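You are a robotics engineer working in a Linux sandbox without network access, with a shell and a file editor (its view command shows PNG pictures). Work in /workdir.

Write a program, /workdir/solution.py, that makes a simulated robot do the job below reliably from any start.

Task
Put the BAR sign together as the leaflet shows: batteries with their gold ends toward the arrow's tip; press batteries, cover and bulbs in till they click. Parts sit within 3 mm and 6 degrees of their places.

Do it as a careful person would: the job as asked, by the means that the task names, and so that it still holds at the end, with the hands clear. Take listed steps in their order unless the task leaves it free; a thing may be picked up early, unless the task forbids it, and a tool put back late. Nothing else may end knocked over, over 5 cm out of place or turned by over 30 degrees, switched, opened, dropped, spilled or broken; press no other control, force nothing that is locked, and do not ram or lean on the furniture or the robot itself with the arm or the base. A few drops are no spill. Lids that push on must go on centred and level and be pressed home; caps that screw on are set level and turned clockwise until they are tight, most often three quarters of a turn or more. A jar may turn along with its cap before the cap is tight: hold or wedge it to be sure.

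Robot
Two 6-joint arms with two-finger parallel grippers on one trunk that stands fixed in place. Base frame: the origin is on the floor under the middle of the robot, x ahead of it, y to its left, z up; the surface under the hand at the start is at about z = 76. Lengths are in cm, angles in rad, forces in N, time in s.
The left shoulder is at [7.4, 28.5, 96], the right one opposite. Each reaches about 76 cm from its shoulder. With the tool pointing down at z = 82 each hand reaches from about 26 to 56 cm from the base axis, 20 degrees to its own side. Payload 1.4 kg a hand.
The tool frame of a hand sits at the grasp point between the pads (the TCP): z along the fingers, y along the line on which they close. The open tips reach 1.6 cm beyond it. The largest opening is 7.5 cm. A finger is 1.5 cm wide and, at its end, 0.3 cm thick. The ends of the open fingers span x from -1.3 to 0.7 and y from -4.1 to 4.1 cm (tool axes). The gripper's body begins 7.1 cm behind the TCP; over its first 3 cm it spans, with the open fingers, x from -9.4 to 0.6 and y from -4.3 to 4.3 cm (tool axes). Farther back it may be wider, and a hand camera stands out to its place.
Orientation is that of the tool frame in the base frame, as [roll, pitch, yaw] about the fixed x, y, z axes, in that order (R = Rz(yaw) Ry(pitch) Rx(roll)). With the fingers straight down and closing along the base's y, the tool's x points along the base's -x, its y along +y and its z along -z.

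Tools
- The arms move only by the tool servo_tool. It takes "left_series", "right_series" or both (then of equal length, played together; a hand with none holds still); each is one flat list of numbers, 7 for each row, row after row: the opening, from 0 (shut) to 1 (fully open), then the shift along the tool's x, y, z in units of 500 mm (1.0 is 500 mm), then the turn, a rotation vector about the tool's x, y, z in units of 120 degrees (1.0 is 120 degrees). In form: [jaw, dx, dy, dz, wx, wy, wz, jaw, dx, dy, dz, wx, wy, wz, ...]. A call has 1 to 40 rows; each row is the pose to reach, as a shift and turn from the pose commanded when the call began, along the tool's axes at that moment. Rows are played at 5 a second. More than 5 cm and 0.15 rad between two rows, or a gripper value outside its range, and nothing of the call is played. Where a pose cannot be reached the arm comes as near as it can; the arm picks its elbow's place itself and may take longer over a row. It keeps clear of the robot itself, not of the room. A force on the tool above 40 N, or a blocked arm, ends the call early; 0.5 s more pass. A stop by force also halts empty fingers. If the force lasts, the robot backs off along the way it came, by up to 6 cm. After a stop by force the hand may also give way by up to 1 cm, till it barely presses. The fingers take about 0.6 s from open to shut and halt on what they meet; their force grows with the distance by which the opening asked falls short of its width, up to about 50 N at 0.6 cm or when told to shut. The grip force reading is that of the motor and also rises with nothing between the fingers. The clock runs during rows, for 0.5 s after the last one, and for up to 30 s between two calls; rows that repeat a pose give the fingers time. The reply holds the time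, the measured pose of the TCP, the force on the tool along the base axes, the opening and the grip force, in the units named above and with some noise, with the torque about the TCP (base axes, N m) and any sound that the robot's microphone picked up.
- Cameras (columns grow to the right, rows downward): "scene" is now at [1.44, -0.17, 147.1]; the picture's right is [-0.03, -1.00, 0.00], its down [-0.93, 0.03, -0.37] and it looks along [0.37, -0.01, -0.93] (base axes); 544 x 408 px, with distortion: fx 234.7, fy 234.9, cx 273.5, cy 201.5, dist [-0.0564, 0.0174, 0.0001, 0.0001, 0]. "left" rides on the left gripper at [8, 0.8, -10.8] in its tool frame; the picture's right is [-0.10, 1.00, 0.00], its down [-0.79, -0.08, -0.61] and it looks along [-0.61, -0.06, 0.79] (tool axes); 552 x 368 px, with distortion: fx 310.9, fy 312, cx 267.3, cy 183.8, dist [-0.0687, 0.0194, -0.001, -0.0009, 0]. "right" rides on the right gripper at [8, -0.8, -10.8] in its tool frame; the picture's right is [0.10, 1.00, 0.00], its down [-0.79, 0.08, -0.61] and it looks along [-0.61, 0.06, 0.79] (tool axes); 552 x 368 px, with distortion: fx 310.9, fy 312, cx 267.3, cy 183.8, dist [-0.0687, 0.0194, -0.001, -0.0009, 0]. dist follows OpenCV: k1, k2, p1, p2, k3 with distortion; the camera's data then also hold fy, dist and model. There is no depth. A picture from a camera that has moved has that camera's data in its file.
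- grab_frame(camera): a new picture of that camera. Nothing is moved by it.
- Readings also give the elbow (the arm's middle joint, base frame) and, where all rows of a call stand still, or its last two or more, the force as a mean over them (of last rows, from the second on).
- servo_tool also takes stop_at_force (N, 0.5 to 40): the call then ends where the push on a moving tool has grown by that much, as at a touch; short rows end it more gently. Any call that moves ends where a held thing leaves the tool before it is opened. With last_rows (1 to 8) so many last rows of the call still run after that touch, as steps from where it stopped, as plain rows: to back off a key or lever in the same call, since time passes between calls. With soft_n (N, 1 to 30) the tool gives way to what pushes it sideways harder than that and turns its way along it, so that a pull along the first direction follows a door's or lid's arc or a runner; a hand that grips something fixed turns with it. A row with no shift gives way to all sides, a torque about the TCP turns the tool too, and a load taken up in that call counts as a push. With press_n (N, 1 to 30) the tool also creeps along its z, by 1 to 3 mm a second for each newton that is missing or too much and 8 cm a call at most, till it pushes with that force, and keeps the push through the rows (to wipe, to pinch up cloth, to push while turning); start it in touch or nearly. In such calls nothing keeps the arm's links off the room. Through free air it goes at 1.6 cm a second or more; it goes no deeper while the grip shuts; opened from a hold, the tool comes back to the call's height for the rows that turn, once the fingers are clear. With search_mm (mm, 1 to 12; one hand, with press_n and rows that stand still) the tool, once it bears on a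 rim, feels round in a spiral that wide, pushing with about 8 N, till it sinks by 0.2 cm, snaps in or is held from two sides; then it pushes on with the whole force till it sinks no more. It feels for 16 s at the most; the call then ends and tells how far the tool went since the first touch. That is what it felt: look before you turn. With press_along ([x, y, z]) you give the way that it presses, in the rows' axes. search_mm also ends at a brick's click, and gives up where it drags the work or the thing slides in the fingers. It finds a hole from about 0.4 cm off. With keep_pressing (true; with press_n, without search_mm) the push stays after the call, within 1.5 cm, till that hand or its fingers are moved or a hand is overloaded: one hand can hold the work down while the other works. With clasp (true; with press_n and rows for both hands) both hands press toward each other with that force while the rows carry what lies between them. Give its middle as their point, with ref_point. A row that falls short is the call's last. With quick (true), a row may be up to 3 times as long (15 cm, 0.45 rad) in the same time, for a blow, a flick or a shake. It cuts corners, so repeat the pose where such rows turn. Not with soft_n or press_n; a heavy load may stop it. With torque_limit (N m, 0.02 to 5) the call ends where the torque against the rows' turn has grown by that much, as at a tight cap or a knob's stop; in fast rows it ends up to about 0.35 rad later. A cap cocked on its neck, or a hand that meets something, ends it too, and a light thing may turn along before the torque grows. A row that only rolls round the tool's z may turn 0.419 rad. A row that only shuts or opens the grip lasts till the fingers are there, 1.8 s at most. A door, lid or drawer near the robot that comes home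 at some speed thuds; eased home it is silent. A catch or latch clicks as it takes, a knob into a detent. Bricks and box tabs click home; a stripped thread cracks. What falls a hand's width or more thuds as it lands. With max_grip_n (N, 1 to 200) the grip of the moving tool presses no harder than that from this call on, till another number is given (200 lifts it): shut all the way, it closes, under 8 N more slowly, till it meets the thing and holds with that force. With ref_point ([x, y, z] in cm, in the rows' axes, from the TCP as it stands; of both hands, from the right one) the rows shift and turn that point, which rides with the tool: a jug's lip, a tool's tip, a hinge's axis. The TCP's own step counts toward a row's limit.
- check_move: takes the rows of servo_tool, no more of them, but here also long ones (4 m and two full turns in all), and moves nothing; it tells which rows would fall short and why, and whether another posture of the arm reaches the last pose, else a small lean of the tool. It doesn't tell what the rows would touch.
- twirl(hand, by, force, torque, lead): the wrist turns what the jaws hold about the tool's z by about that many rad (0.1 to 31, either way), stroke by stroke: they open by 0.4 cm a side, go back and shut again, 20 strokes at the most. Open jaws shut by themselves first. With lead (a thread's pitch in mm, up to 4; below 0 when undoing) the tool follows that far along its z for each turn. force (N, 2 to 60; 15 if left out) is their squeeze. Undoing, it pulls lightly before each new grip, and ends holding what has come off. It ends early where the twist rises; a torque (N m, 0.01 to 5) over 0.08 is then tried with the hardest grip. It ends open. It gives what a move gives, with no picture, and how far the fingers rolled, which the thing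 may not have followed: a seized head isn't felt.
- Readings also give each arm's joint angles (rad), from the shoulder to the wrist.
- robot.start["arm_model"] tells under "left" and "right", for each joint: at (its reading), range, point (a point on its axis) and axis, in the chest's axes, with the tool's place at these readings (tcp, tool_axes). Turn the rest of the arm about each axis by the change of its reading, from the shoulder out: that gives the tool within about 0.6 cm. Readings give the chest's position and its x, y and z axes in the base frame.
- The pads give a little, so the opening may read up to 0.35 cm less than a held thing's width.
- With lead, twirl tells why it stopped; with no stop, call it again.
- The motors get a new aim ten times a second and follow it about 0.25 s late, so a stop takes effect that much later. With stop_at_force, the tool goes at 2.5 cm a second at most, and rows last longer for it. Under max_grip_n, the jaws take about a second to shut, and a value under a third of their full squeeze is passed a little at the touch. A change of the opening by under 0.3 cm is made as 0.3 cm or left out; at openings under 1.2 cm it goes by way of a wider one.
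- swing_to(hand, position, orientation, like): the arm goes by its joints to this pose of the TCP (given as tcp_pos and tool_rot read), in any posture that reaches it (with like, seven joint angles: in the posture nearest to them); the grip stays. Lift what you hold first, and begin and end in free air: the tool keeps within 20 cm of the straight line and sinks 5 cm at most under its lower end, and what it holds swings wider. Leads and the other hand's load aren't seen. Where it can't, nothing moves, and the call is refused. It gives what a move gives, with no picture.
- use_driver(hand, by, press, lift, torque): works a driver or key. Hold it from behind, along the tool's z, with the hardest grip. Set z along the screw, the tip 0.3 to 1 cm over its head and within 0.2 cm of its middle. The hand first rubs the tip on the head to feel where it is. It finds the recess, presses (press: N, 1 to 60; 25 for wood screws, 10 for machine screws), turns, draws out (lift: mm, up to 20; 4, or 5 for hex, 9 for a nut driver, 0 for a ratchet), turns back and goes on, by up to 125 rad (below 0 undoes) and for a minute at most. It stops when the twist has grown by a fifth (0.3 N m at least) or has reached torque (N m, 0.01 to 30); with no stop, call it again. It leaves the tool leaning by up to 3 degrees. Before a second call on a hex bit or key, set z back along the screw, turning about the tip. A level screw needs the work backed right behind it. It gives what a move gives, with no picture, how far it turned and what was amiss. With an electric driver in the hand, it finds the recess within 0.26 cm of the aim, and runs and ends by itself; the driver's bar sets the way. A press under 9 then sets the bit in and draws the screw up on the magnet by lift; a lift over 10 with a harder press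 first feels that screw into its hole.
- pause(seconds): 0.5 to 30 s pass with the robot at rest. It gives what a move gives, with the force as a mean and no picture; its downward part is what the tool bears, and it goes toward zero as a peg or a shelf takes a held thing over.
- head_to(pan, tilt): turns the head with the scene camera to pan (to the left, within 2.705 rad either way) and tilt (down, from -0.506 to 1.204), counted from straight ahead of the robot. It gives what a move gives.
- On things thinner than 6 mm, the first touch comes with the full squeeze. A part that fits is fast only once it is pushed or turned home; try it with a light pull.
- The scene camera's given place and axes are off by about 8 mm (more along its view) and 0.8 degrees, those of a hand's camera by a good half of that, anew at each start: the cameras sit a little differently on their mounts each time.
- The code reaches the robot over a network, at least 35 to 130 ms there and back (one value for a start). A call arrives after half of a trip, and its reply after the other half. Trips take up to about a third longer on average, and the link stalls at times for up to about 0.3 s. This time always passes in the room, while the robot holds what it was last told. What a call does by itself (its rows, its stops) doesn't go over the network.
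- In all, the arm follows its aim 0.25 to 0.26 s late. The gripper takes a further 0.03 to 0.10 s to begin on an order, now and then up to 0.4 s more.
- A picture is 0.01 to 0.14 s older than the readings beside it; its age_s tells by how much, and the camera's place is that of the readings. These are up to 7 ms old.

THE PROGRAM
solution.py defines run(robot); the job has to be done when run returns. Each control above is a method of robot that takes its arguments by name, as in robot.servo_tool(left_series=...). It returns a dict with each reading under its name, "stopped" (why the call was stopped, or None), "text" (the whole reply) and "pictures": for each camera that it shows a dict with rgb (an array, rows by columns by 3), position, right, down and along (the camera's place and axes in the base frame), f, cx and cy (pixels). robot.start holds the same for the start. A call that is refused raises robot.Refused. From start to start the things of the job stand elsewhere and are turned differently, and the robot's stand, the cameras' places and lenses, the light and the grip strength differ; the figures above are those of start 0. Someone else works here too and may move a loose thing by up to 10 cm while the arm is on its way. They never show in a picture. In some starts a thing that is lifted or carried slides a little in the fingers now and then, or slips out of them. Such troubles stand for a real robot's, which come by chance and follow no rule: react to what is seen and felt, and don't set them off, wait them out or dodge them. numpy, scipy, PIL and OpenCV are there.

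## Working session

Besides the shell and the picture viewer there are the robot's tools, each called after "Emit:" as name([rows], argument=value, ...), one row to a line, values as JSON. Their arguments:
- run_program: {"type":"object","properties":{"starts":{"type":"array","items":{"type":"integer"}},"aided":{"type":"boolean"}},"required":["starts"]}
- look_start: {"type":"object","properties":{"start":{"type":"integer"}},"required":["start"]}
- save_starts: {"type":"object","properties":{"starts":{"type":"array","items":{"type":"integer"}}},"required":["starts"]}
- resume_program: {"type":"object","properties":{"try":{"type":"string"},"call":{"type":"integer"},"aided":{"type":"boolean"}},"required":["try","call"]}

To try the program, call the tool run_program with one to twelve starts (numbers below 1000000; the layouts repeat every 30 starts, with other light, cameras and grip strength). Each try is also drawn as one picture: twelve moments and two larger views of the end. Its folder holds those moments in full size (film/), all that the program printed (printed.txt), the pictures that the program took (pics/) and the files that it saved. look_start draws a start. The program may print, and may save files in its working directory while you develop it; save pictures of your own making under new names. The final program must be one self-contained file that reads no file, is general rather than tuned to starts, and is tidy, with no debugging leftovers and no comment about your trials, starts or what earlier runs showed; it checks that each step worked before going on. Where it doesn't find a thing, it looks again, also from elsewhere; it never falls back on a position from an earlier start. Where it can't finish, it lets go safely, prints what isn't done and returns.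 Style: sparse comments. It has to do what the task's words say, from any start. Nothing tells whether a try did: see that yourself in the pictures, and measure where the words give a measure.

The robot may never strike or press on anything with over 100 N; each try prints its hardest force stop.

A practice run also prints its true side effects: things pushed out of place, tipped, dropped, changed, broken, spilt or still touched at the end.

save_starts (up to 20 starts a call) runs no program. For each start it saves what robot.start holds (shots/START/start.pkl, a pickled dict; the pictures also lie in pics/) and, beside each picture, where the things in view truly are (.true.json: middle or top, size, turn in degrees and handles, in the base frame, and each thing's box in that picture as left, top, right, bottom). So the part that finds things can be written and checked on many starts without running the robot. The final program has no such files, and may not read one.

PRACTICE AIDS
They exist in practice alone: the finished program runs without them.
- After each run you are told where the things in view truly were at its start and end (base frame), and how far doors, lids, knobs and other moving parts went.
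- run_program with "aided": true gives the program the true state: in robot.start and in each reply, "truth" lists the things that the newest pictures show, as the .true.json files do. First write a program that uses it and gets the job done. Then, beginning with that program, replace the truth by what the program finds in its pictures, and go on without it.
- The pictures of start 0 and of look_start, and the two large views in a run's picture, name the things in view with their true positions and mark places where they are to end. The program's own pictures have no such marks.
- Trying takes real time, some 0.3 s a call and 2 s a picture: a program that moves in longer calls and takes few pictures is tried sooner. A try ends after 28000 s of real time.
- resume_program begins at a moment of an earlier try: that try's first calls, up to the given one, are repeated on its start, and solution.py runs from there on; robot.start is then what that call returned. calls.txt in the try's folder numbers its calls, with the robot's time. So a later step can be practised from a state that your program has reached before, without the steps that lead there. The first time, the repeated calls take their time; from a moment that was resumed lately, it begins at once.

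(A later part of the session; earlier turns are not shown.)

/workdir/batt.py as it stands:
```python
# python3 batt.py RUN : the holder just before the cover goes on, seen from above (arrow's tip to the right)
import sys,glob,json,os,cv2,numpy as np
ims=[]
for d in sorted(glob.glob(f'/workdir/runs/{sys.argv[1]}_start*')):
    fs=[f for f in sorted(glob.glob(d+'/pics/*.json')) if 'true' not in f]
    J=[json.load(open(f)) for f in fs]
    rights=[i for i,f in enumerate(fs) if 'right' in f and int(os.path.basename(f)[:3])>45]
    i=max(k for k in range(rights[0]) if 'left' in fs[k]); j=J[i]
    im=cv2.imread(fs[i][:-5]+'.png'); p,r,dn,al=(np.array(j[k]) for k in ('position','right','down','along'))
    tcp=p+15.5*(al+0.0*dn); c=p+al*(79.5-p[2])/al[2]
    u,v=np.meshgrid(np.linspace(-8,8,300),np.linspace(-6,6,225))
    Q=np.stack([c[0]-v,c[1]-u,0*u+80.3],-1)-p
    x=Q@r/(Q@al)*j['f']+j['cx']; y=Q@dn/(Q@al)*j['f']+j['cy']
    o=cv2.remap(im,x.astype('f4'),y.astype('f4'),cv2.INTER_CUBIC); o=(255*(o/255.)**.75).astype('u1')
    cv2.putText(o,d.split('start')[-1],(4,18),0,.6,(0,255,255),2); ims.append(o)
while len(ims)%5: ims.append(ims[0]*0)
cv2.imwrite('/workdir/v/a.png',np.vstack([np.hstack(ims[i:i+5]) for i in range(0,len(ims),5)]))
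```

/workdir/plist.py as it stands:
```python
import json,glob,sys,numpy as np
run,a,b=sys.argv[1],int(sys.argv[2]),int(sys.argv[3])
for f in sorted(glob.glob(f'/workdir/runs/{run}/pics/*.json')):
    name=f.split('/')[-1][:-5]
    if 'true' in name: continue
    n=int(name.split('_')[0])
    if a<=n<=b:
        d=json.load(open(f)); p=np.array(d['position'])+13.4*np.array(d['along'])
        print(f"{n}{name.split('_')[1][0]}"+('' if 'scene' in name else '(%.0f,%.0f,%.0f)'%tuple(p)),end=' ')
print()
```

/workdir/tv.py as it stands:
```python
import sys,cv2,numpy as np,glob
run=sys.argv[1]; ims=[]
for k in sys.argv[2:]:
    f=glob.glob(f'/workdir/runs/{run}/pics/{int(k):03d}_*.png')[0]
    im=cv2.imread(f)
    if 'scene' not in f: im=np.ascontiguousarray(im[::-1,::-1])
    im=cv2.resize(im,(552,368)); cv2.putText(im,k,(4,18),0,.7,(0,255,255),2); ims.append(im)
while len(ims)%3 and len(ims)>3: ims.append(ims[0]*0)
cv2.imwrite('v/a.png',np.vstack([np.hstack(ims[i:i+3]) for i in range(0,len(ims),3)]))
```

```bash
cd /workdir && python3 plist.py 075_start151 85 400 && python3 batt.py 075 && cp v/a.png v/b075.png
```

```text
91l(59,33,85) 93s 95r(71,-33,88) 99r(69,-34,92) 101s 103r(77,-38,86) 107s 109r(77,-38,85) 113s 115r(75,-38,90) 119s 121r(77,-37,85) 125s 127r(77,-37,85) 131s 133r(75,-38,89) 137s 139r(77,-37,85) 143s 145r(77,-37,85) 149s 151r(75,-38,89) 155s 157r(77,-37,85) 161s 163r(75,-38,89) 166s 168r(77,-37,85) 171s 173r(77,-37,86) 176s 178r(77,-37,85) 181s 183r(75,-38,90) 186s 188r(77,-37,85) 191s 193r(77,-37,85) 
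```

View /workdir/v/b075.png

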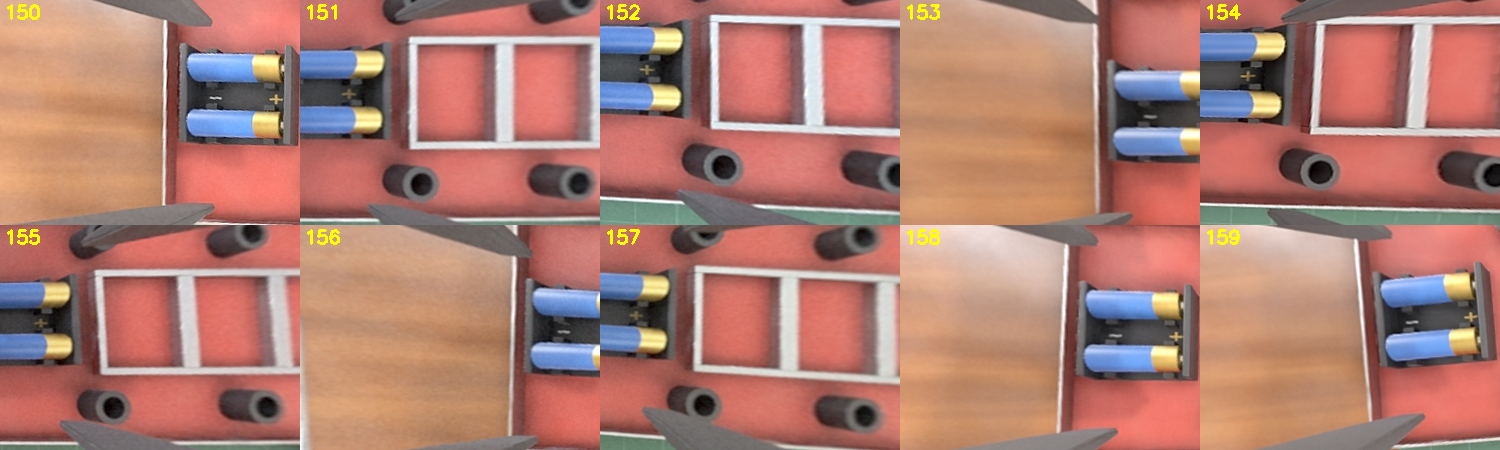

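View /workdir/runs/075_start151/film.png

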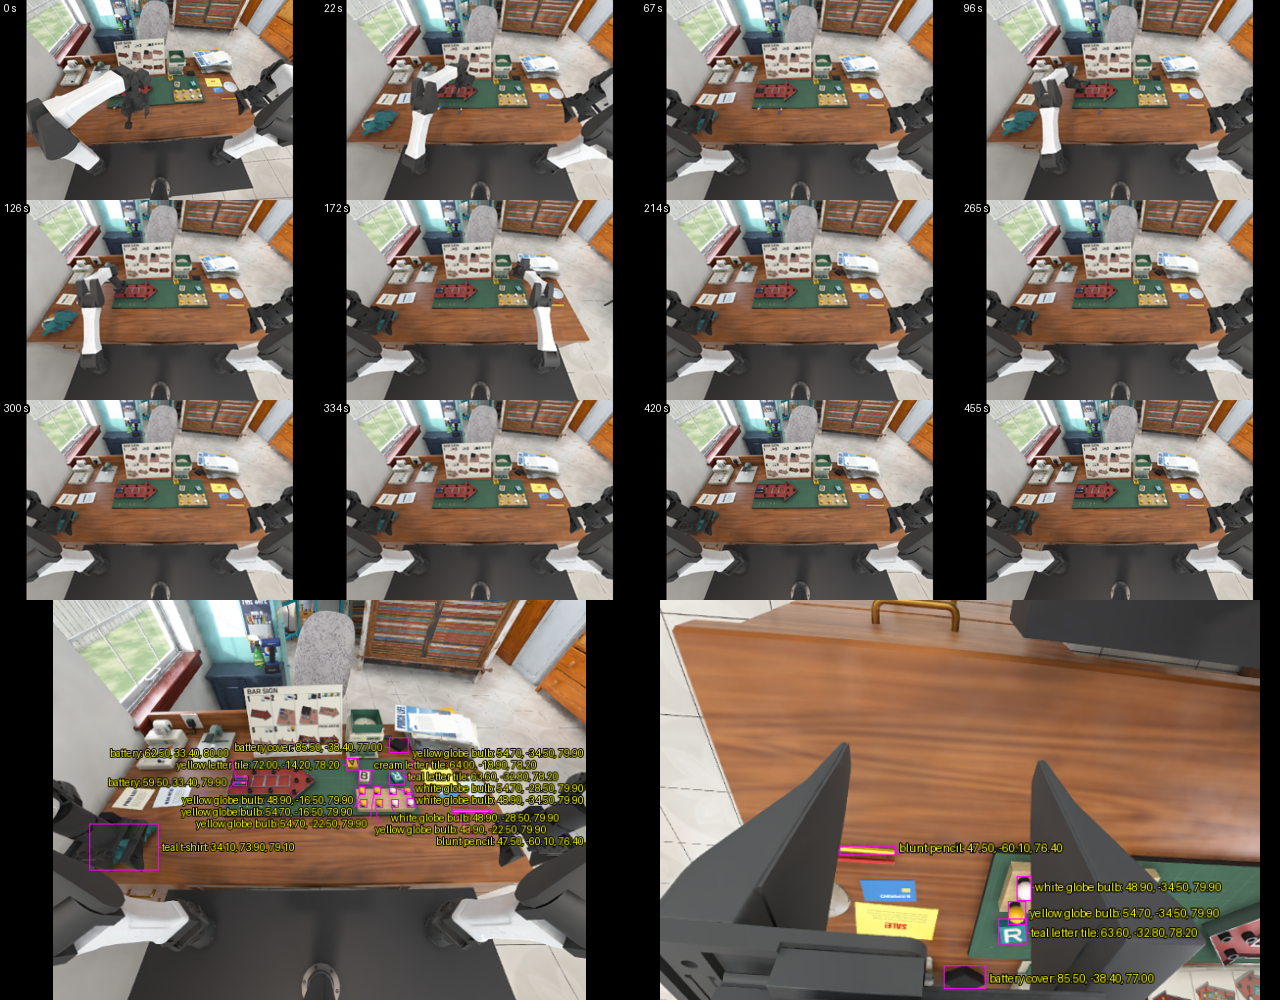

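```bash
cd /workdir && python3 tv.py 075_start151 93 95 99 101 103 109 && cp v/a.png v/s151.png && sed -n 84,104p runs/075_start151/calls.txt
```

```text
84 172.2 s servo_tool
85 179.5 s servo_tool
86 179.6 s grab_frame
87 187.5 s servo_tool
88 187.7 s grab_frame
89 189.5 s servo_tool
90 196.9 s servo_tool
91 197.1 s grab_frame
92 204.8 s servo_tool
93 204.9 s grab_frame
94 206.9 s servo_tool
95 213.8 s servo_tool
96 213.9 s grab_frame
97 221.8 s servo_tool
98 222.0 s grab_frame
99 223.9 s servo_tool
100 231.2 s servo_tool
101 231.3 s grab_frame
102 239.2 s servo_tool
103 239.4 s grab_frame
104 241.2 s servo_tool
```

View /workdir/v/s151.png

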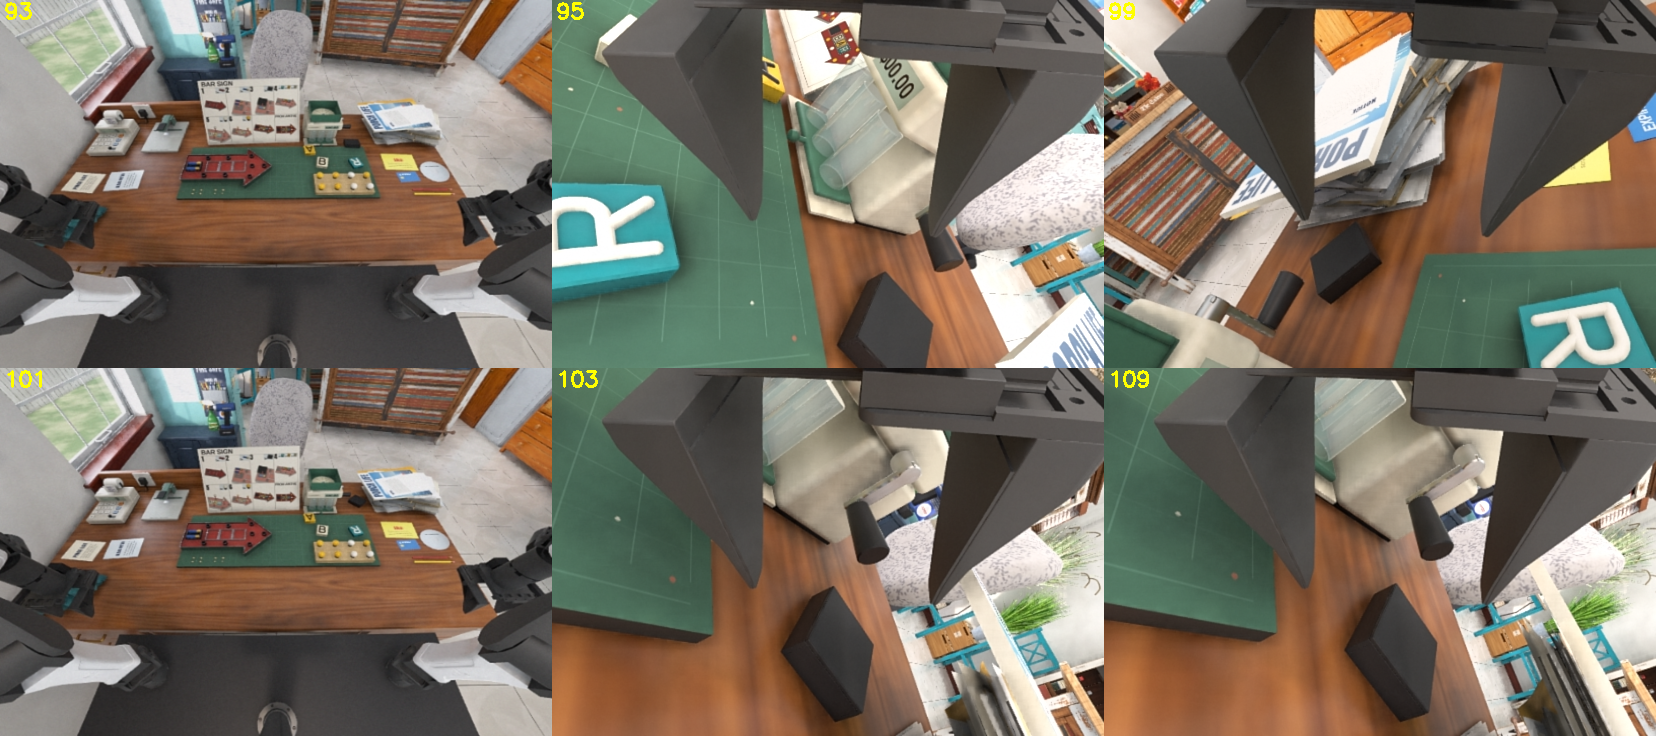

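Emit:
run_program(starts=[160,161,162,163,164,165,166,167,168,169])

```text
start 160: the program ran to its end; ended at 993 s after 550 calls; force stops 0; side effects: none; picture: runs/076_start160/film.png
truly, at the start (base frame, cm): cream letter tile middle [60.8, -29.1, 78.2], turned 36.0 degrees; yellow letter tile middle [66.1, -17.3, 78.2], turned 74.0 degrees; teal letter tile middle [61.8, -36.5, 78.2], turned 95.0 degrees; yellow globe bulb middle [48.9, -16.5, 79.9], turned -90.0 degrees; yellow globe bulb middle [54.7, -16.5, 79.9], turned -90.0 degrees; white globe bulb middle [48.9, -28.5, 79.9], turned -90.0 degrees; white globe bulb middle [54.7, -28.5, 79.9], turned -90.0 degrees; yellow globe bulb middle [54.7, -22.5, 79.9], turned -90.0 degrees; yellow globe bulb middle [54.7, -34.5, 79.9], turned -90.0 degrees; white globe bulb middle [48.9, -34.5, 79.9], turned -90.0 degrees; yellow globe bulb middle [48.9, -22.5, 79.9], turned -90.0 degrees; battery middle [40.4, 13.2, 76.7], turned -39.0 degrees; battery middle [41.9, 37.9, 76.7], turned -158.0 degrees; battery cover middle [70.2, -26.3, 78.2], turned -110.0 degrees; blunt pencil middle [47.5, -60.1, 76.4], turned -91.0 degrees; blunt pencil middle [49.7, -60.1, 76.4], turned -90.0 degrees
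truly, at the end (base frame, cm): cream letter tile middle [61.0, 25.9, 80.0], turned -90.0 degrees; yellow letter tile middle [61.0, 20.5, 80.0], turned -90.0 degrees; teal letter tile middle [61.0, 15.1, 80.0], turned -90.0 degrees; yellow globe bulb middle [66.0, 28.6, 81.2], turned -45.0 degrees; yellow globe bulb middle [55.0, 10.5, 81.2], turned -45.0 degrees; white globe bulb middle [66.0, 20.1, 81.2], turned -14.0 degrees; white globe bulb middle [56.0, 20.1, 81.2], turned -44.0 degrees; yellow globe bulb middle [67.0, 10.5, 81.2], turned -14.0 degrees; yellow globe bulb middle [56.0, 28.6, 81.2], turned 1.0 degrees; white globe bulb middle [61.0, 9.9, 81.2], turned -13.0 degrees; yellow globe bulb middle [61.0, 5.1, 81.2], turned -31.0 degrees; battery cover middle [61.1, 33.4, 80.1], turned -90.0 degrees; teal t-shirt middle [34.1, 73.9, 79.1], its own corners (two of the hem, then the upper outer ends) [[30.9, 72.8, 76.9], [33.5, 72.2, 76.1], [39.9, 65.3, 76.1], [31.4, 83.9, 76.2]], the middle of its top edge [38.4, 75.6, 76.2], 21% lying open; blunt pencil middle [47.5, -60.1, 76.4], turned -91.0 degrees; blunt pencil middle [49.7, -60.1, 76.4], turned -90.0 degrees; top right desk drawer middle [35.5, -52.0, 59.5], slid to 0.0 (shut 0.0, open 29.7)
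truly, parts that move: coin tube rack slides from 0 (shut) to 40 (open) mm: -0 at the start, -0 to -0 on the way, -0 at the end; coin sorter crank turns from 0 (shut) to 360 (open) degrees: -0 at the start, -0 to -0 on the way, -0 at the end; top right desk drawer slides from 0 (shut) to 297 (open) mm: 0 at the start, 0 to 0 on the way, 0 at the end
Trying again: the tile B is not where it was.
The sign is assembled.

start 161: the program ran to its end; ended at 974 s after 539 calls; force stops 0; side effects: none; picture: runs/076_start161/film.png
truly, at the start (base frame, cm): cream letter tile middle [60.6, -32.2, 78.2], turned -66.0 degrees; yellow letter tile middle [70.8, -17.4, 78.2], turned -7.0 degrees; teal letter tile middle [62.6, -40.3, 77.9], turned -20.0 degrees; yellow globe bulb middle [48.9, -16.5, 79.9], turned -90.0 degrees; yellow globe bulb middle [54.7, -16.5, 79.9], turned -90.0 degrees; white globe bulb middle [48.9, -28.5, 79.9], turned -90.0 degrees; white globe bulb middle [54.7, -28.5, 79.9], turned -90.0 degrees; yellow globe bulb middle [54.7, -22.5, 79.9], turned -90.0 degrees; yellow globe bulb middle [54.7, -34.5, 79.9], turned -90.0 degrees; white globe bulb middle [48.9, -34.5, 79.9], turned -90.0 degrees; yellow globe bulb middle [48.9, -22.5, 79.9], turned -90.0 degrees; battery middle [41.8, 23.4, 76.7], turned -139.0 degrees; battery middle [40.6, 28.1, 76.7], turned 50.0 degrees; battery cover middle [69.9, -26.8, 78.2], turned -17.0 degrees; blunt pencil middle [47.5, -60.1, 76.4], turned -91.0 degrees; blunt pencil middle [49.7, -60.1, 76.4], turned -90.0 degrees
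truly, at the end (base frame, cm): cream letter tile middle [61.0, 25.8, 80.0], turned -90.0 degrees; yellow letter tile middle [61.0, 20.4, 80.0], turned -90.0 degrees; teal letter tile middle [61.0, 15.0, 80.0], turned -90.0 degrees; yellow globe bulb middle [67.0, 10.4, 81.2], turned -59.0 degrees; yellow globe bulb middle [61.1, 5.0, 81.2], turned -74.0 degrees; white globe bulb middle [66.0, 20.0, 81.2], turned 2.0 degrees; white globe bulb middle [56.0, 20.0, 81.2], turned -14.0 degrees; yellow globe bulb middle [55.0, 10.4, 81.2], turned -75.0 degrees; yellow globe bulb middle [56.0, 28.5, 81.2], turned 1.0 degrees; white globe bulb middle [61.1, 9.8, 81.2], turned -13.0 degrees; yellow globe bulb middle [66.0, 28.5, 81.2], turned 1.0 degrees; battery cover middle [61.0, 33.3, 80.1], turned 90.0 degrees; teal t-shirt middle [34.1, 73.9, 79.1], its own corners (two of the hem, then the upper outer ends) [[30.9, 72.8, 76.9], [33.5, 72.2, 76.1], [39.9, 65.3, 76.1], [31.4, 83.9, 76.2]], the middle of its top edge [38.4, 75.6, 76.2], 21% lying open; blunt pencil middle [47.5, -60.1, 76.4], turned -91.0 degrees; blunt pencil middle [49.7, -60.1, 76.4], turned -90.0 degrees; top right desk drawer middle [35.5, -52.0, 59.5], slid to 0.0 (shut 0.0, open 29.7)
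truly, parts that move: coin tube rack slides from 0 (shut) to 40 (open) mm: -0 at the start, -0 to -0 on the way, -0 at the end; coin sorter crank turns from 0 (shut) to 360 (open) degrees: -0 at the start, -0 to -0 on the way, -0 at the end; top right desk drawer slides from 0 (shut) to 297 (open) mm: 0 at the start, 0 to 0 on the way, 0 at the end
Trying again: the cover is not where it was.
Trying again: the left arm was stopped.
The sign is assembled.

start 162: the program ran to its end; ended at 930 s after 504 calls; force stops 0; side effects: none; picture: runs/076_start162/film.png
truly, at the start (base frame, cm): cream letter tile middle [61.4, -16.0, 78.2], turned -128.0 degrees; yellow letter tile middle [71.8, -15.3, 78.2], turned 160.0 degrees; teal letter tile middle [64.8, -38.9, 78.2], turned 3.0 degrees; yellow globe bulb middle [48.9, -16.5, 79.9], turned -90.0 degrees; yellow globe bulb middle [54.7, -16.5, 79.9], turned -90.0 degrees; white globe bulb middle [48.9, -28.5, 79.9], turned -90.0 degrees; white globe bulb middle [54.7, -28.5, 79.9], turned -90.0 degrees; yellow globe bulb middle [54.7, -22.5, 79.9], turned -90.0 degrees; yellow globe bulb middle [54.7, -34.5, 79.9], turned -90.0 degrees; white globe bulb middle [48.9, -34.5, 79.9], turned -90.0 degrees; yellow globe bulb middle [48.9, -22.5, 79.9], turned -90.0 degrees; battery middle [46.3, 20.7, 77.9], turned 68.0 degrees; battery middle [41.0, 34.9, 76.7], turned -175.0 degrees; battery cover middle [73.7, -35.5, 78.2], turned -102.0 degrees; blunt pencil middle [47.5, -60.1, 76.4], turned -91.0 degrees; blunt pencil middle [49.7, -60.1, 76.4], turned -90.0 degrees
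truly, at the end (base frame, cm): cream letter tile middle [60.9, 25.9, 80.0], turned -90.0 degrees; yellow letter tile middle [60.9, 20.4, 80.0], turned -90.0 degrees; teal letter tile middle [60.9, 15.1, 80.0], turned -90.0 degrees; yellow globe bulb middle [66.9, 10.5, 81.2], turned -44.0 degrees; yellow globe bulb middle [60.9, 5.1, 81.2], turned -75.0 degrees; white globe bulb middle [65.9, 20.1, 81.2], turned -28.0 degrees; white globe bulb middle [55.9, 20.1, 81.2], turned -30.0 degrees; yellow globe bulb middle [54.9, 10.5, 81.2], turned -46.0 degrees; yellow globe bulb middle [55.9, 28.6, 81.2], turned 0.0 degrees; white globe bulb middle [60.9, 9.9, 81.2], turned -28.0 degrees; yellow globe bulb middle [65.9, 28.6, 81.2], turned -14.0 degrees; battery cover middle [60.9, 33.4, 80.1], turned -90.0 degrees; teal t-shirt middle [34.1, 73.9, 79.1], its own corners (two of the hem, then the upper outer ends) [[30.9, 72.8, 76.9], [33.5, 72.2, 76.1], [39.9, 65.3, 76.1], [31.4, 83.9, 76.2]], the middle of its top edge [38.4, 75.6, 76.2], 21% lying open; blunt pencil middle [47.5, -60.1, 76.4], turned -91.0 degrees; blunt pencil middle [49.7, -60.1, 76.4], turned -90.0 degrees; top right desk drawer middle [35.5, -52.0, 59.5], slid to 0.0 (shut 0.0, open 29.7)
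truly, parts that move: coin tube rack slides from 0 (shut) to 40 (open) mm: -0 at the start, -0 to -0 on the way, -0 at the end; coin sorter crank turns from 0 (shut) to 360 (open) degrees: -0 at the start, -0 to -0 on the way, -0 at the end; top right desk drawer slides from 0 (shut) to 297 (open) mm: 0 at the start, 0 to 0 on the way, 0 at the end
The sign is assembled.

start 163: the program ran to its end; ended at 834 s after 488 calls; force stops 0; side effects: none; picture: runs/076_start163/film.png
truly, at the start (base frame, cm): cream letter tile middle [58.8, -19.8, 78.2], turned 132.0 degrees; yellow letter tile middle [67.2, -31.0, 78.2], turned -88.0 degrees; teal letter tile middle [46.0, -44.9, 77.9], turned 90.0 degrees; yellow globe bulb middle [43.9, -21.5, 79.9], turned -90.0 degrees; yellow globe bulb middle [49.7, -21.5, 79.9], turned -90.0 degrees; white globe bulb middle [43.9, -33.5, 79.9], turned -90.0 degrees; white globe bulb middle [49.7, -33.5, 79.9], turned -90.0 degrees; yellow globe bulb middle [49.7, -27.5, 79.9], turned -90.0 degrees; yellow globe bulb middle [49.7, -39.5, 79.9], turned -90.0 degrees; white globe bulb middle [43.9, -39.5, 79.9], turned -90.0 degrees; yellow globe bulb middle [43.9, -27.5, 79.9], turned -90.0 degrees; battery middle [41.9, 12.0, 77.9], turned -108.0 degrees; battery middle [37.9, 28.1, 76.7], turned -129.0 degrees; battery cover middle [65.0, -41.2, 78.2], turned -6.0 degrees; blunt pencil middle [42.5, -65.1, 76.4], turned -91.0 degrees; arrow sign middle [56.0, 14.9, 78.8], turned -90.0 degrees
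truly, at the end (base frame, cm): cream letter tile middle [55.9, 20.9, 80.0], turned -90.0 degrees; yellow letter tile middle [55.9, 15.5, 80.0], turned -90.0 degrees; teal letter tile middle [55.9, 10.1, 80.0], turned -90.0 degrees; yellow globe bulb middle [62.0, 5.5, 81.2], turned -43.0 degrees; yellow globe bulb middle [56.0, 0.1, 81.2], turned -58.0 degrees; white globe bulb middle [60.9, 15.1, 81.2], turned -13.0 degrees; white globe bulb middle [50.9, 15.1, 81.2], turned -30.0 degrees; yellow globe bulb middle [50.0, 5.5, 81.2], turned -43.0 degrees; yellow globe bulb middle [50.9, 23.6, 81.2], turned -57.0 degrees; white globe bulb middle [56.0, 4.9, 81.2], turned 1.0 degrees; yellow globe bulb middle [60.9, 23.6, 81.2], turned 2.0 degrees; battery cover middle [55.9, 28.4, 80.1], turned 90.0 degrees; teal t-shirt middle [29.1, 68.9, 79.1], its own corners (two of the hem, then the upper outer ends) [[25.9, 67.8, 76.9], [28.5, 67.1, 76.1], [34.9, 60.3, 76.1], [26.4, 78.9, 76.2]], the middle of its top edge [33.5, 70.6, 76.2], 21% lying open; blunt pencil middle [42.5, -65.1, 76.4], turned -91.0 degrees; folded booklet middle [51.0, 58.0, 76.1], turned 5.0 degrees; blunt pencil middle [44.7, -65.1, 76.4], turned -90.0 degrees
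truly, parts that move: coin tube rack slides from 0 (shut) to 40 (open) mm: -0 at the start, -0 to -0 on the way, -0 at the end; coin sorter crank turns from 0 (shut) to 360 (open) degrees: -0 at the start, -0 to -0 on the way, -0 at the end
The sign is assembled.

start 164: the program ran to its end; ended at 960 s after 552 calls; force stops 0; side effects: none; picture: runs/076_start164/film.png
truly, at the start (base frame, cm): cream letter tile middle [60.8, -34.2, 78.2], turned 110.0 degrees; yellow letter tile middle [60.5, -24.7, 78.2], turned 66.0 degrees; teal letter tile middle [55.8, -50.1, 77.9], turned -101.0 degrees; yellow globe bulb middle [48.9, -26.5, 79.9], turned -90.0 degrees; yellow globe bulb middle [54.7, -26.5, 79.9], turned -90.0 degrees; white globe bulb middle [48.9, -38.5, 79.9], turned -90.0 degrees; white globe bulb middle [54.7, -38.5, 79.9], turned -90.0 degrees; yellow globe bulb middle [54.7, -32.5, 79.9], turned -90.0 degrees; yellow globe bulb middle [54.7, -44.5, 79.9], turned -90.0 degrees; white globe bulb middle [48.9, -44.5, 79.9], turned -90.0 degrees; yellow globe bulb middle [48.9, -32.5, 79.9], turned -90.0 degrees; battery middle [42.7, 8.6, 76.7], turned -146.0 degrees; battery middle [43.0, 15.4, 76.7], turned 47.0 degrees; battery cover middle [71.3, -42.0, 78.2], turned -90.0 degrees; blunt pencil middle [47.5, -70.1, 76.4], turned -91.0 degrees; blunt pencil middle [49.7, -70.1, 76.4], turned -90.0 degrees
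truly, at the end (base frame, cm): cream letter tile middle [61.1, 15.9, 80.0], turned -90.0 degrees; yellow letter tile middle [61.0, 10.6, 80.0], turned -90.0 degrees; teal letter tile middle [61.0, 5.2, 80.0], turned -90.0 degrees; yellow globe bulb middle [66.1, 18.6, 81.2], turned -16.0 degrees; yellow globe bulb middle [55.0, 0.6, 81.2], turned -46.0 degrees; white globe bulb middle [66.1, 10.1, 81.2], turned -16.0 degrees; white globe bulb middle [56.1, 10.1, 81.2], turned -17.0 degrees; yellow globe bulb middle [56.1, 18.6, 81.2], turned -2.0 degrees; yellow globe bulb middle [67.0, 0.5, 81.2], turned 1.0 degrees; white globe bulb middle [61.0, -0.1, 81.2], turned -30.0 degrees; yellow globe bulb middle [61.0, -4.9, 81.2], turned -46.0 degrees; battery cover middle [61.1, 23.4, 80.1], turned -90.0 degrees; teal t-shirt middle [34.1, 63.9, 79.1], its own corners (two of the hem, then the upper outer ends) [[30.9, 62.8, 76.9], [33.5, 62.1, 76.1], [39.9, 55.3, 76.1], [31.4, 73.9, 76.2]], the middle of its top edge [38.5, 65.6, 76.2], 21% lying open; blunt pencil middle [47.5, -70.1, 76.4], turned -91.0 degrees; blunt pencil middle [49.7, -70.1, 76.4], turned -90.0 degrees; folded booklet middle [56.0, 53.0, 76.1], turned 5.0 degrees
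truly, parts that move: coin tube rack slides from 0 (shut) to 40 (open) mm: -0 at the start, -0 to -0 on the way, -0 at the end; coin sorter crank turns from 0 (shut) to 360 (open) degrees: -0 at the start, -0 to -0 on the way, -0 at the end; top right desk drawer slides from 0 (shut) to 297 (open) mm: 0 at the start, 0 to 0 on the way, 0 at the end; stapler arm turns from 0 (shut) to 12 (open) degrees: -0 at the start, -0 to -0 on the way, -0 at the end
Trying again: the tile R has turned in the fingers.
The sign is assembled.

start 165: the program ran to its end; ended at 960 s after 554 calls; force stops 0; side effects: none; picture: runs/076_start165/film.png
truly, at the start (base frame, cm): cream letter tile middle [61.5, -14.0, 78.2], turned 154.0 degrees; yellow letter tile middle [71.2, -19.6, 78.2], turned 128.0 degrees; teal letter tile middle [62.6, -34.0, 78.2], turned -78.0 degrees; yellow globe bulb middle [48.9, -16.5, 79.9], turned -90.0 degrees; yellow globe bulb middle [54.7, -16.5, 79.9], turned -90.0 degrees; white globe bulb middle [48.9, -28.5, 79.9], turned -90.0 degrees; white globe bulb middle [54.7, -28.5, 79.9], turned -90.0 degrees; yellow globe bulb middle [54.7, -22.5, 79.9], turned -90.0 degrees; yellow globe bulb middle [54.7, -34.5, 79.9], turned -90.0 degrees; white globe bulb middle [48.9, -34.5, 79.9], turned -90.0 degrees; yellow globe bulb middle [48.9, -22.5, 79.9], turned -90.0 degrees; battery middle [46.1, 16.0, 77.9], turned -172.0 degrees; battery middle [40.4, 25.4, 76.7], turned 94.0 degrees; battery cover middle [71.8, -34.0, 78.2], turned -122.0 degrees; blunt pencil middle [47.5, -60.1, 76.4], turned -91.0 degrees; blunt pencil middle [49.7, -60.1, 76.4], turned -90.0 degrees
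truly, at the end (base frame, cm): cream letter tile middle [60.9, 25.9, 80.0], turned -90.0 degrees; yellow letter tile middle [61.0, 20.5, 80.0], turned -90.0 degrees; teal letter tile middle [61.0, 15.1, 80.0], turned -90.0 degrees; yellow globe bulb middle [67.0, 10.5, 81.2], turned -45.0 degrees; yellow globe bulb middle [61.0, 5.1, 81.2], turned -75.0 degrees; white globe bulb middle [66.0, 20.1, 81.2], turned -28.0 degrees; white globe bulb middle [56.0, 20.1, 81.2], turned -44.0 degrees; yellow globe bulb middle [55.0, 10.5, 81.2], turned -31.0 degrees; yellow globe bulb middle [56.0, 28.6, 81.2], turned -45.0 degrees; white globe bulb middle [61.0, 9.9, 81.2], turned 14.0 degrees; yellow globe bulb middle [66.0, 28.6, 81.2], turned 2.0 degrees; battery cover middle [61.0, 33.4, 80.1], turned -90.0 degrees; teal t-shirt middle [34.1, 73.9, 79.1], its own corners (two of the hem, then the upper outer ends) [[30.9, 72.8, 76.9], [33.5, 72.1, 76.1], [39.9, 65.3, 76.1], [31.4, 83.9, 76.2]], the middle of its top edge [38.5, 75.6, 76.2], 21% lying open; blunt pencil middle [47.5, -60.1, 76.4], turned -91.0 degrees; blunt pencil middle [49.7, -60.1, 76.4], turned -90.0 degrees; top right desk drawer middle [35.5, -52.0, 59.5], slid to 0.0 (shut 0.0, open 29.7)
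truly, parts that move: coin tube rack slides from 0 (shut) to 40 (open) mm: -0 at the start, -0 to -0 on the way, -0 at the end; coin sorter crank turns from 0 (shut) to 360 (open) degrees: -0 at the start, -0 to -0 on the way, -0 at the end; top right desk drawer slides from 0 (shut) to 297 (open) mm: 0 at the start, 0 to 0 on the way, 0 at the end
Trying again: the tile R is not where it was.
The sign is assembled.

start 166: the program ran to its end; ended at 842 s after 428 calls; force stops 0; side effects: none; picture: runs/076_start166/film.png
truly, at the start (base frame, cm): cream letter tile middle [63.0, -22.8, 78.2], turned -90.0 degrees; yellow letter tile middle [64.6, -13.8, 78.2], turned -126.0 degrees; teal letter tile middle [62.4, -31.4, 78.2], turned -124.0 degrees; yellow globe bulb middle [48.9, -16.5, 79.9], turned -90.0 degrees; yellow globe bulb middle [54.7, -16.5, 79.9], turned -90.0 degrees; white globe bulb middle [48.9, -28.5, 79.9], turned -90.0 degrees; white globe bulb middle [54.7, -28.5, 79.9], turned -90.0 degrees; yellow globe bulb middle [54.7, -22.5, 79.9], turned -90.0 degrees; yellow globe bulb middle [54.7, -34.5, 79.9], turned -90.0 degrees; white globe bulb middle [48.9, -34.5, 79.9], turned -90.0 degrees; yellow globe bulb middle [48.9, -22.5, 79.9], turned -90.0 degrees; battery middle [38.9, 24.3, 76.7], turned 162.0 degrees; battery middle [41.3, 30.3, 76.7], turned -100.0 degrees; battery cover middle [74.2, -36.8, 78.1], turned -178.0 degrees; blunt pencil middle [47.5, -60.1, 76.4], turned -91.0 degrees; blunt pencil middle [49.7, -60.1, 76.4], turned -90.0 degrees
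truly, at the end (base frame, cm): cream letter tile middle [60.9, 25.9, 80.0], turned -90.0 degrees; yellow letter tile middle [60.9, 20.4, 80.0], turned -90.0 degrees; teal letter tile middle [61.0, 15.1, 80.0], turned -90.0 degrees; yellow globe bulb middle [48.9, -16.5, 79.9], turned -90.0 degrees; yellow globe bulb middle [54.7, -16.5, 79.9], turned -90.0 degrees; white globe bulb middle [35.0, -42.2, 77.1], turned 86.0 degrees; white globe bulb middle [54.8, -28.4, 79.9], turned -103.0 degrees; yellow globe bulb middle [54.7, -22.5, 79.9], turned -90.0 degrees; yellow globe bulb middle [54.7, -34.5, 79.9], turned -90.0 degrees; white globe bulb middle [51.1, -32.2, 80.1], turned -165.0 degrees; yellow globe bulb middle [48.9, -22.5, 79.9], turned -87.0 degrees; battery cover middle [61.0, 33.4, 80.1], turned -90.0 degrees; teal t-shirt middle [34.1, 73.9, 79.1], its own corners (two of the hem, then the upper outer ends) [[30.9, 72.8, 76.9], [33.5, 72.2, 76.1], [39.9, 65.3, 76.1], [31.4, 83.9, 76.2]], the middle of its top edge [38.4, 75.6, 76.2], 21% lying open; blunt pencil middle [47.5, -60.1, 76.4], turned -91.0 degrees; blunt pencil middle [49.7, -60.1, 76.4], turned -90.0 degrees; top right desk drawer middle [35.5, -52.0, 59.5], slid to 0.0 (shut 0.0, open 29.7)
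truly, parts that move: coin tube rack slides from 0 (shut) to 40 (open) mm: -0 at the start, -0 to -0 on the way, -0 at the end; coin sorter crank turns from 0 (shut) to 360 (open) degrees: -0 at the start, -0 to -0 on the way, -0 at the end; top right desk drawer slides from 0 (shut) to 297 (open) mm: 0 at the start, 0 to 0 on the way, 0 at the end
Trying again: the white bulb was missed.
Trying again: the white bulb was missed.
Trying again: the white bulb was missed.
Trying again: the white bulb was missed.
Trying again: the white bulb was missed.
Trying again: the white bulb was missed.
Trying again: the white bulb was missed.
Trying again: the white bulb was missed.
Trying again: the white bulb was missed.
Trying again: the white bulb was missed.
Trying again: the white bulb was missed.
Trying again: the white bulb was missed.
Trying again: the white bulb was missed.
Trying again: the white bulb was missed.
Trying again: the white bulb was missed.
Trying again: the white bulb was missed.
Giving up: the white bulb is not in its place.
Not done: white bulb, white bulb, white bulb, yellow bulb, yellow bulb, yellow bulb, yellow bulb, yellow bulb

start 167: the program ran to its end; ended at 860 s after 497 calls; force stops 0; side effects: none; picture: runs/076_start167/film.png
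truly, at the start (base frame, cm): cream letter tile middle [56.7, -32.0, 78.2], turned -90.0 degrees; yellow letter tile middle [65.0, -26.1, 78.2], turned -18.0 degrees; teal letter tile middle [57.4, -20.2, 78.2], turned 44.0 degrees; yellow globe bulb middle [43.9, -21.5, 79.9], turned -90.0 degrees; yellow globe bulb middle [49.7, -21.5, 79.9], turned -90.0 degrees; white globe bulb middle [43.9, -33.5, 79.9], turned -90.0 degrees; white globe bulb middle [49.7, -33.5, 79.9], turned -90.0 degrees; yellow globe bulb middle [49.7, -27.5, 79.9], turned -90.0 degrees; yellow globe bulb middle [49.7, -39.5, 79.9], turned -90.0 degrees; white globe bulb middle [43.9, -39.5, 79.9], turned -90.0 degrees; yellow globe bulb middle [43.9, -27.5, 79.9], turned -90.0 degrees; battery middle [37.2, 17.0, 76.7], turned -13.0 degrees; battery middle [34.4, 19.9, 76.7], turned -29.0 degrees; battery cover middle [63.3, -43.4, 78.2], turned -98.0 degrees; blunt pencil middle [42.5, -65.1, 76.4], turned -91.0 degrees; green project board middle [55.5, -5.5, 77.5], turned -90.0 degrees
truly, at the end (base frame, cm): cream letter tile middle [55.9, 20.9, 80.0], turned -90.0 degrees; yellow letter tile middle [55.9, 15.5, 80.0], turned -90.0 degrees; teal letter tile middle [55.9, 10.2, 80.0], turned -90.0 degrees; yellow globe bulb middle [61.9, 5.5, 81.2], turned -44.0 degrees; yellow globe bulb middle [55.9, 0.1, 81.2], turned -57.0 degrees; white globe bulb middle [60.9, 15.1, 81.2], turned 2.0 degrees; white globe bulb middle [50.9, 15.2, 81.2], turned 0.0 degrees; yellow globe bulb middle [49.9, 5.6, 81.2], turned -72.0 degrees; yellow globe bulb middle [51.0, 23.7, 81.2], turned -29.0 degrees; white globe bulb middle [55.9, 4.9, 81.2], turned 1.0 degrees; yellow globe bulb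 middle [61.0, 23.6, 81.2], turned 0.0 degrees; battery cover middle [56.0, 28.4, 80.1], turned -90.0 degrees; teal t-shirt middle [29.1, 68.9, 79.1], its own corners (two of the hem, then the upper outer ends) [[25.9, 67.8, 76.9], [28.5, 67.1, 76.1], [34.9, 60.3, 76.1], [26.4, 78.9, 76.2]], the middle of its top edge [33.5, 70.6, 76.2], 21% lying open; blunt pencil middle [42.5, -65.1, 76.4], turned -91.0 degrees; blunt pencil middle [44.7, -65.1, 76.4], turned -90.0 degrees; folded booklet middle [51.0, 58.0, 76.1], turned 5.0 degrees
truly, parts that move: coin tube rack slides from 0 (shut) to 40 (open) mm: -0 at the start, -0 to -0 on the way, -0 at the end; coin sorter crank turns from 0 (shut) to 360 (open) degrees: -0 at the start, -0 to -0 on the way, -0 at the end
The sign is assembled.

start 168: the program ran to its end; ended at 509 s after 194 calls; force stops 0; side effects: none; picture: runs/076_start168/film.png
truly, at the start (base frame, cm): cream letter tile middle [62.1, -37.7, 78.2], turned -129.0 degrees; yellow letter tile middle [69.6, -18.8, 78.2], turned -175.0 degrees; teal letter tile middle [60.7, -19.5, 78.2], turned 144.0 degrees; yellow globe bulb middle [48.9, -16.5, 79.9], turned -90.0 degrees; yellow globe bulb middle [54.7, -16.5, 79.9], turned -90.0 degrees; white globe bulb middle [48.9, -28.5, 79.9], turned -90.0 degrees; white globe bulb middle [54.7, -28.5, 79.9], turned -90.0 degrees; yellow globe bulb middle [54.7, -22.5, 79.9], turned -90.0 degrees; yellow globe bulb middle [54.7, -34.5, 79.9], turned -90.0 degrees; white globe bulb middle [48.9, -34.5, 79.9], turned -90.0 degrees; yellow globe bulb middle [48.9, -22.5, 79.9], turned -90.0 degrees; battery middle [37.4, 36.7, 76.7], turned 61.0 degrees; battery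 cover middle [76.2, -33.4, 78.1], turned -59.0 degrees; blunt pencil middle [47.5, -60.1, 76.4], turned -91.0 degrees; blunt pencil middle [49.7, -60.1, 76.4], turned -90.0 degrees; expired member card middle [57.0, -54.0, 76.0], turned -85.0 degrees
truly, at the end (base frame, cm): cream letter tile middle [62.1, -37.7, 78.2], turned -129.0 degrees; yellow letter tile middle [69.6, -18.8, 78.2], turned -175.0 degrees; teal letter tile middle [60.7, -19.5, 78.2], turned 144.0 degrees; yellow globe bulb middle [48.9, -16.5, 79.9], turned -90.0 degrees; yellow globe bulb middle [54.7, -16.5, 79.9], turned -90.0 degrees; white globe bulb middle [48.9, -28.5, 79.9], turned -90.0 degrees; white globe bulb middle [54.7, -28.5, 79.9], turned -90.0 degrees; yellow globe bulb middle [54.7, -22.5, 79.9], turned -90.0 degrees; yellow globe bulb middle [54.7, -34.5, 79.9], turned -90.0 degrees; white globe bulb middle [48.9, -34.5, 79.9], turned -90.0 degrees; yellow globe bulb middle [48.9, -22.5, 79.9], turned -90.0 degrees; battery middle [59.5, 33.4, 80.0], turned -90.0 degrees; battery middle [62.6, 33.4, 80.0], turned -90.0 degrees; battery cover middle [85.5, -34.9, 77.0], turned -54.0 degrees; teal t-shirt middle [34.1, 73.9, 79.1], its own corners (two of the hem, then the upper outer ends) [[30.9, 72.8, 76.9], [33.5, 72.1, 76.1], [39.9, 65.3, 76.1], [31.4, 83.9, 76.2]], the middle of its top edge [38.5, 75.6, 76.2], 21% lying open; blunt pencil middle [47.5, -60.1, 76.4], turned -91.0 degrees
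truly, parts that move: coin tube rack slides from 0 (shut) to 40 (open) mm: -0 at the start, -0 to -0 on the way, -0 at the end; coin sorter crank turns from 0 (shut) to 360 (open) degrees: -0 at the start, -0 to -0 on the way, -0 at the end
Trying again: the cover is not where it was.
Trying again: the cover is not in sight.
Trying again: the cover cannot be gripped.
Trying again: the cover cannot be gripped.
Trying again: the cover cannot be gripped.
Trying again: the cover cannot be gripped.
Trying again: the cover cannot be gripped.
Trying again: the cover cannot be gripped.
Trying again: the cover cannot be gripped.
Trying again: the cover cannot be gripped.
Trying again: the cover cannot be gripped.
Trying again: the cover cannot be gripped.
Trying again: the cover cannot be gripped.
Trying again: the cover cannot be gripped.
Trying again: the cover cannot be gripped.
Trying again: the cover cannot be gripped.
Trying again: the cover cannot be gripped.
Trying again: the cover cannot be gripped.
Giving up: the cover is not in its place.
Not done: cover, tile B, tile A, tile R, white bulb, white bulb, white bulb, yellow bulb, yellow bulb, yellow bulb, yellow bulb, yellow bulb

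start 169: the program ran to its end; ended at 969 s after 547 calls; force stops 0; side effects: none; picture: runs/076_start169/film.png
truly, at the start (base frame, cm): cream letter tile middle [61.6, -22.5, 78.2], turned 66.0 degrees; yellow letter tile middle [71.0, -17.3, 78.2], turned -19.0 degrees; teal letter tile middle [61.7, -35.0, 78.2], turned -90.0 degrees; yellow globe bulb middle [48.9, -16.5, 79.9], turned -90.0 degrees; yellow globe bulb middle [54.7, -16.5, 79.9], turned -90.0 degrees; white globe bulb middle [48.9, -28.5, 79.9], turned -90.0 degrees; white globe bulb middle [54.7, -28.5, 79.9], turned -90.0 degrees; yellow globe bulb middle [54.7, -22.5, 79.9], turned -90.0 degrees; yellow globe bulb middle [54.7, -34.5, 79.9], turned -90.0 degrees; white globe bulb middle [48.9, -34.5, 79.9], turned -90.0 degrees; yellow globe bulb middle [48.9, -22.5, 79.9], turned -90.0 degrees; battery middle [42.3, 15.7, 76.7], turned -44.0 degrees; battery middle [41.9, 27.8, 76.7], turned -45.0 degrees; battery cover middle [74.5, -32.9, 78.2], turned 95.0 degrees; blunt pencil middle [47.5, -60.1, 76.4], turned -91.0 degrees; blunt pencil middle [49.7, -60.1, 76.4], turned -90.0 degrees
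truly, at the end (base frame, cm): cream letter tile middle [60.9, 25.9, 80.0], turned -90.0 degrees; yellow letter tile middle [60.9, 20.5, 80.0], turned -90.0 degrees; teal letter tile middle [60.9, 15.1, 80.0], turned -90.0 degrees; yellow globe bulb middle [67.0, 10.5, 81.2], turned -59.0 degrees; yellow globe bulb middle [61.0, 5.1, 81.2], turned -73.0 degrees; white globe bulb middle [65.9, 20.1, 81.2], turned 1.0 degrees; white globe bulb middle [55.9, 20.1, 81.2], turned -29.0 degrees; yellow globe bulb middle [55.0, 10.5, 81.2], turned -73.0 degrees; yellow globe bulb middle [55.9, 28.6, 81.2], turned 16.0 degrees; white globe bulb middle [61.0, 9.9, 81.2], turned -14.0 degrees; yellow globe bulb middle [65.9, 28.6, 81.2], turned -13.0 degrees; battery cover middle [60.9, 33.4, 80.1], turned 90.0 degrees; teal t-shirt middle [34.1, 73.9, 79.1], its own corners (two of the hem, then the upper outer ends) [[30.9, 72.8, 76.9], [33.5, 72.2, 76.1], [39.9, 65.3, 76.1], [31.4, 83.9, 76.2]], the middle of its top edge [38.4, 75.6, 76.2], 21% lying open; blunt pencil middle [47.5, -60.1, 76.4], turned -91.0 degrees; blunt pencil middle [49.7, -60.1, 76.4], turned -90.0 degrees; top right desk drawer middle [35.5, -52.0, 59.5], slid to 0.0 (shut 0.0, open 29.7)
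truly, parts that move: coin tube rack slides from 0 (shut) to 40 (open) mm: -0 at the start, -0 to -0 on the way, -0 at the end; coin sorter crank turns from 0 (shut) to 360 (open) degrees: -0 at the start, -0 to -0 on the way, -0 at the end; top right desk drawer slides from 0 (shut) to 297 (open) mm: 0 at the start, 0 to 0 on the way, 0 at the end
The sign is assembled.
```

```bash
cd /workdir && python3 plist.py 076_start166 290 600; python3 plist.py 076_start168 85 400
```

```text
291r(48,-28,86) 299s 301r(46,-34,91) 303r(48,-34,86) 309s 311r(29,-32,87) 313r(31,-31,82) 320s 322r(30,-31,88) 324r(32,-31,82) 331s 333r(30,-31,88) 335r(30,-32,82) 341s 343r(28,-32,88) 345r(28,-34,82) 351s 353r(28,-35,88) 355r(29,-36,83) 361s 363r(27,-35,88) 365r(27,-35,93) 367r(29,-35,82) 373s 375r(28,-35,88) 377r(30,-36,83) 383s 385r(27,-45,87) 387r(29,-46,83) 389r(29,-48,83) 396s 398r(48,-31,91) 400r(47,-31,96) 402r(50,-30,86) 409s 411r(48,-31,91) 413r(47,-31,96) 415r(53,-30,85) 417r(52,-30,86) 419r(53,-31,86) 425s 427r(51,-31,91) 429r(50,-30,86) 431r(51,-31,86) 438s 440r(49,-31,92) 442r(49,-30,86) 444r(52,-28,92) 446r(54,-28,86) 452s 454r(50,-30,91) 456r(49,-30,86) 458r(52,-28,92) 460r(54,-28,86) 462r(53,-29,86) 
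89l(42,18,81) 91l(59,33,85) 94l(59,33,83) 97l(59,33,82) 104l(60,33,85) 107s 109r(70,-33,86) 112r(68,-33,91) 114r(59,-38,86) 117r(64,-20,87) 121r(76,-39,83) 125s 127r(73,-46,88) 130s 132r(73,-46,88) 134r(73,-46,87) 136r(73,-47,87) 139r(72,-46,87) 141s 144r(75,-34,85) 147s 149r(74,-35,88) 153s 155r(74,-34,87) 159s 161r(74,-34,87) 165s 167r(74,-35,87) 170s 172r(74,-35,87) 175s 177r(74,-35,87) 180s 182r(74,-34,87) 185s 187r(74,-35,87) 190s 192r(74,-35,87) 195s 197r(74,-34,87) 200s 202r(74,-35,87) 205s 207r(74,-35,87) 210s 212r(74,-35,87) 215s 217r(74,-34,88) 220s 222r(74,-35,87) 
```

Emit:
save_starts(starts=[151,166,168])

```text
shots/151: start.pkl, pics/000_scene.true.json, pics/000_right.true.json, pics/000_left.true.json
shots/166: start.pkl, pics/000_scene.true.json, pics/000_right.true.json, pics/000_left.true.json
shots/168: start.pkl, pics/000_scene.true.json, pics/000_right.true.json, pics/000_left.true.json
```

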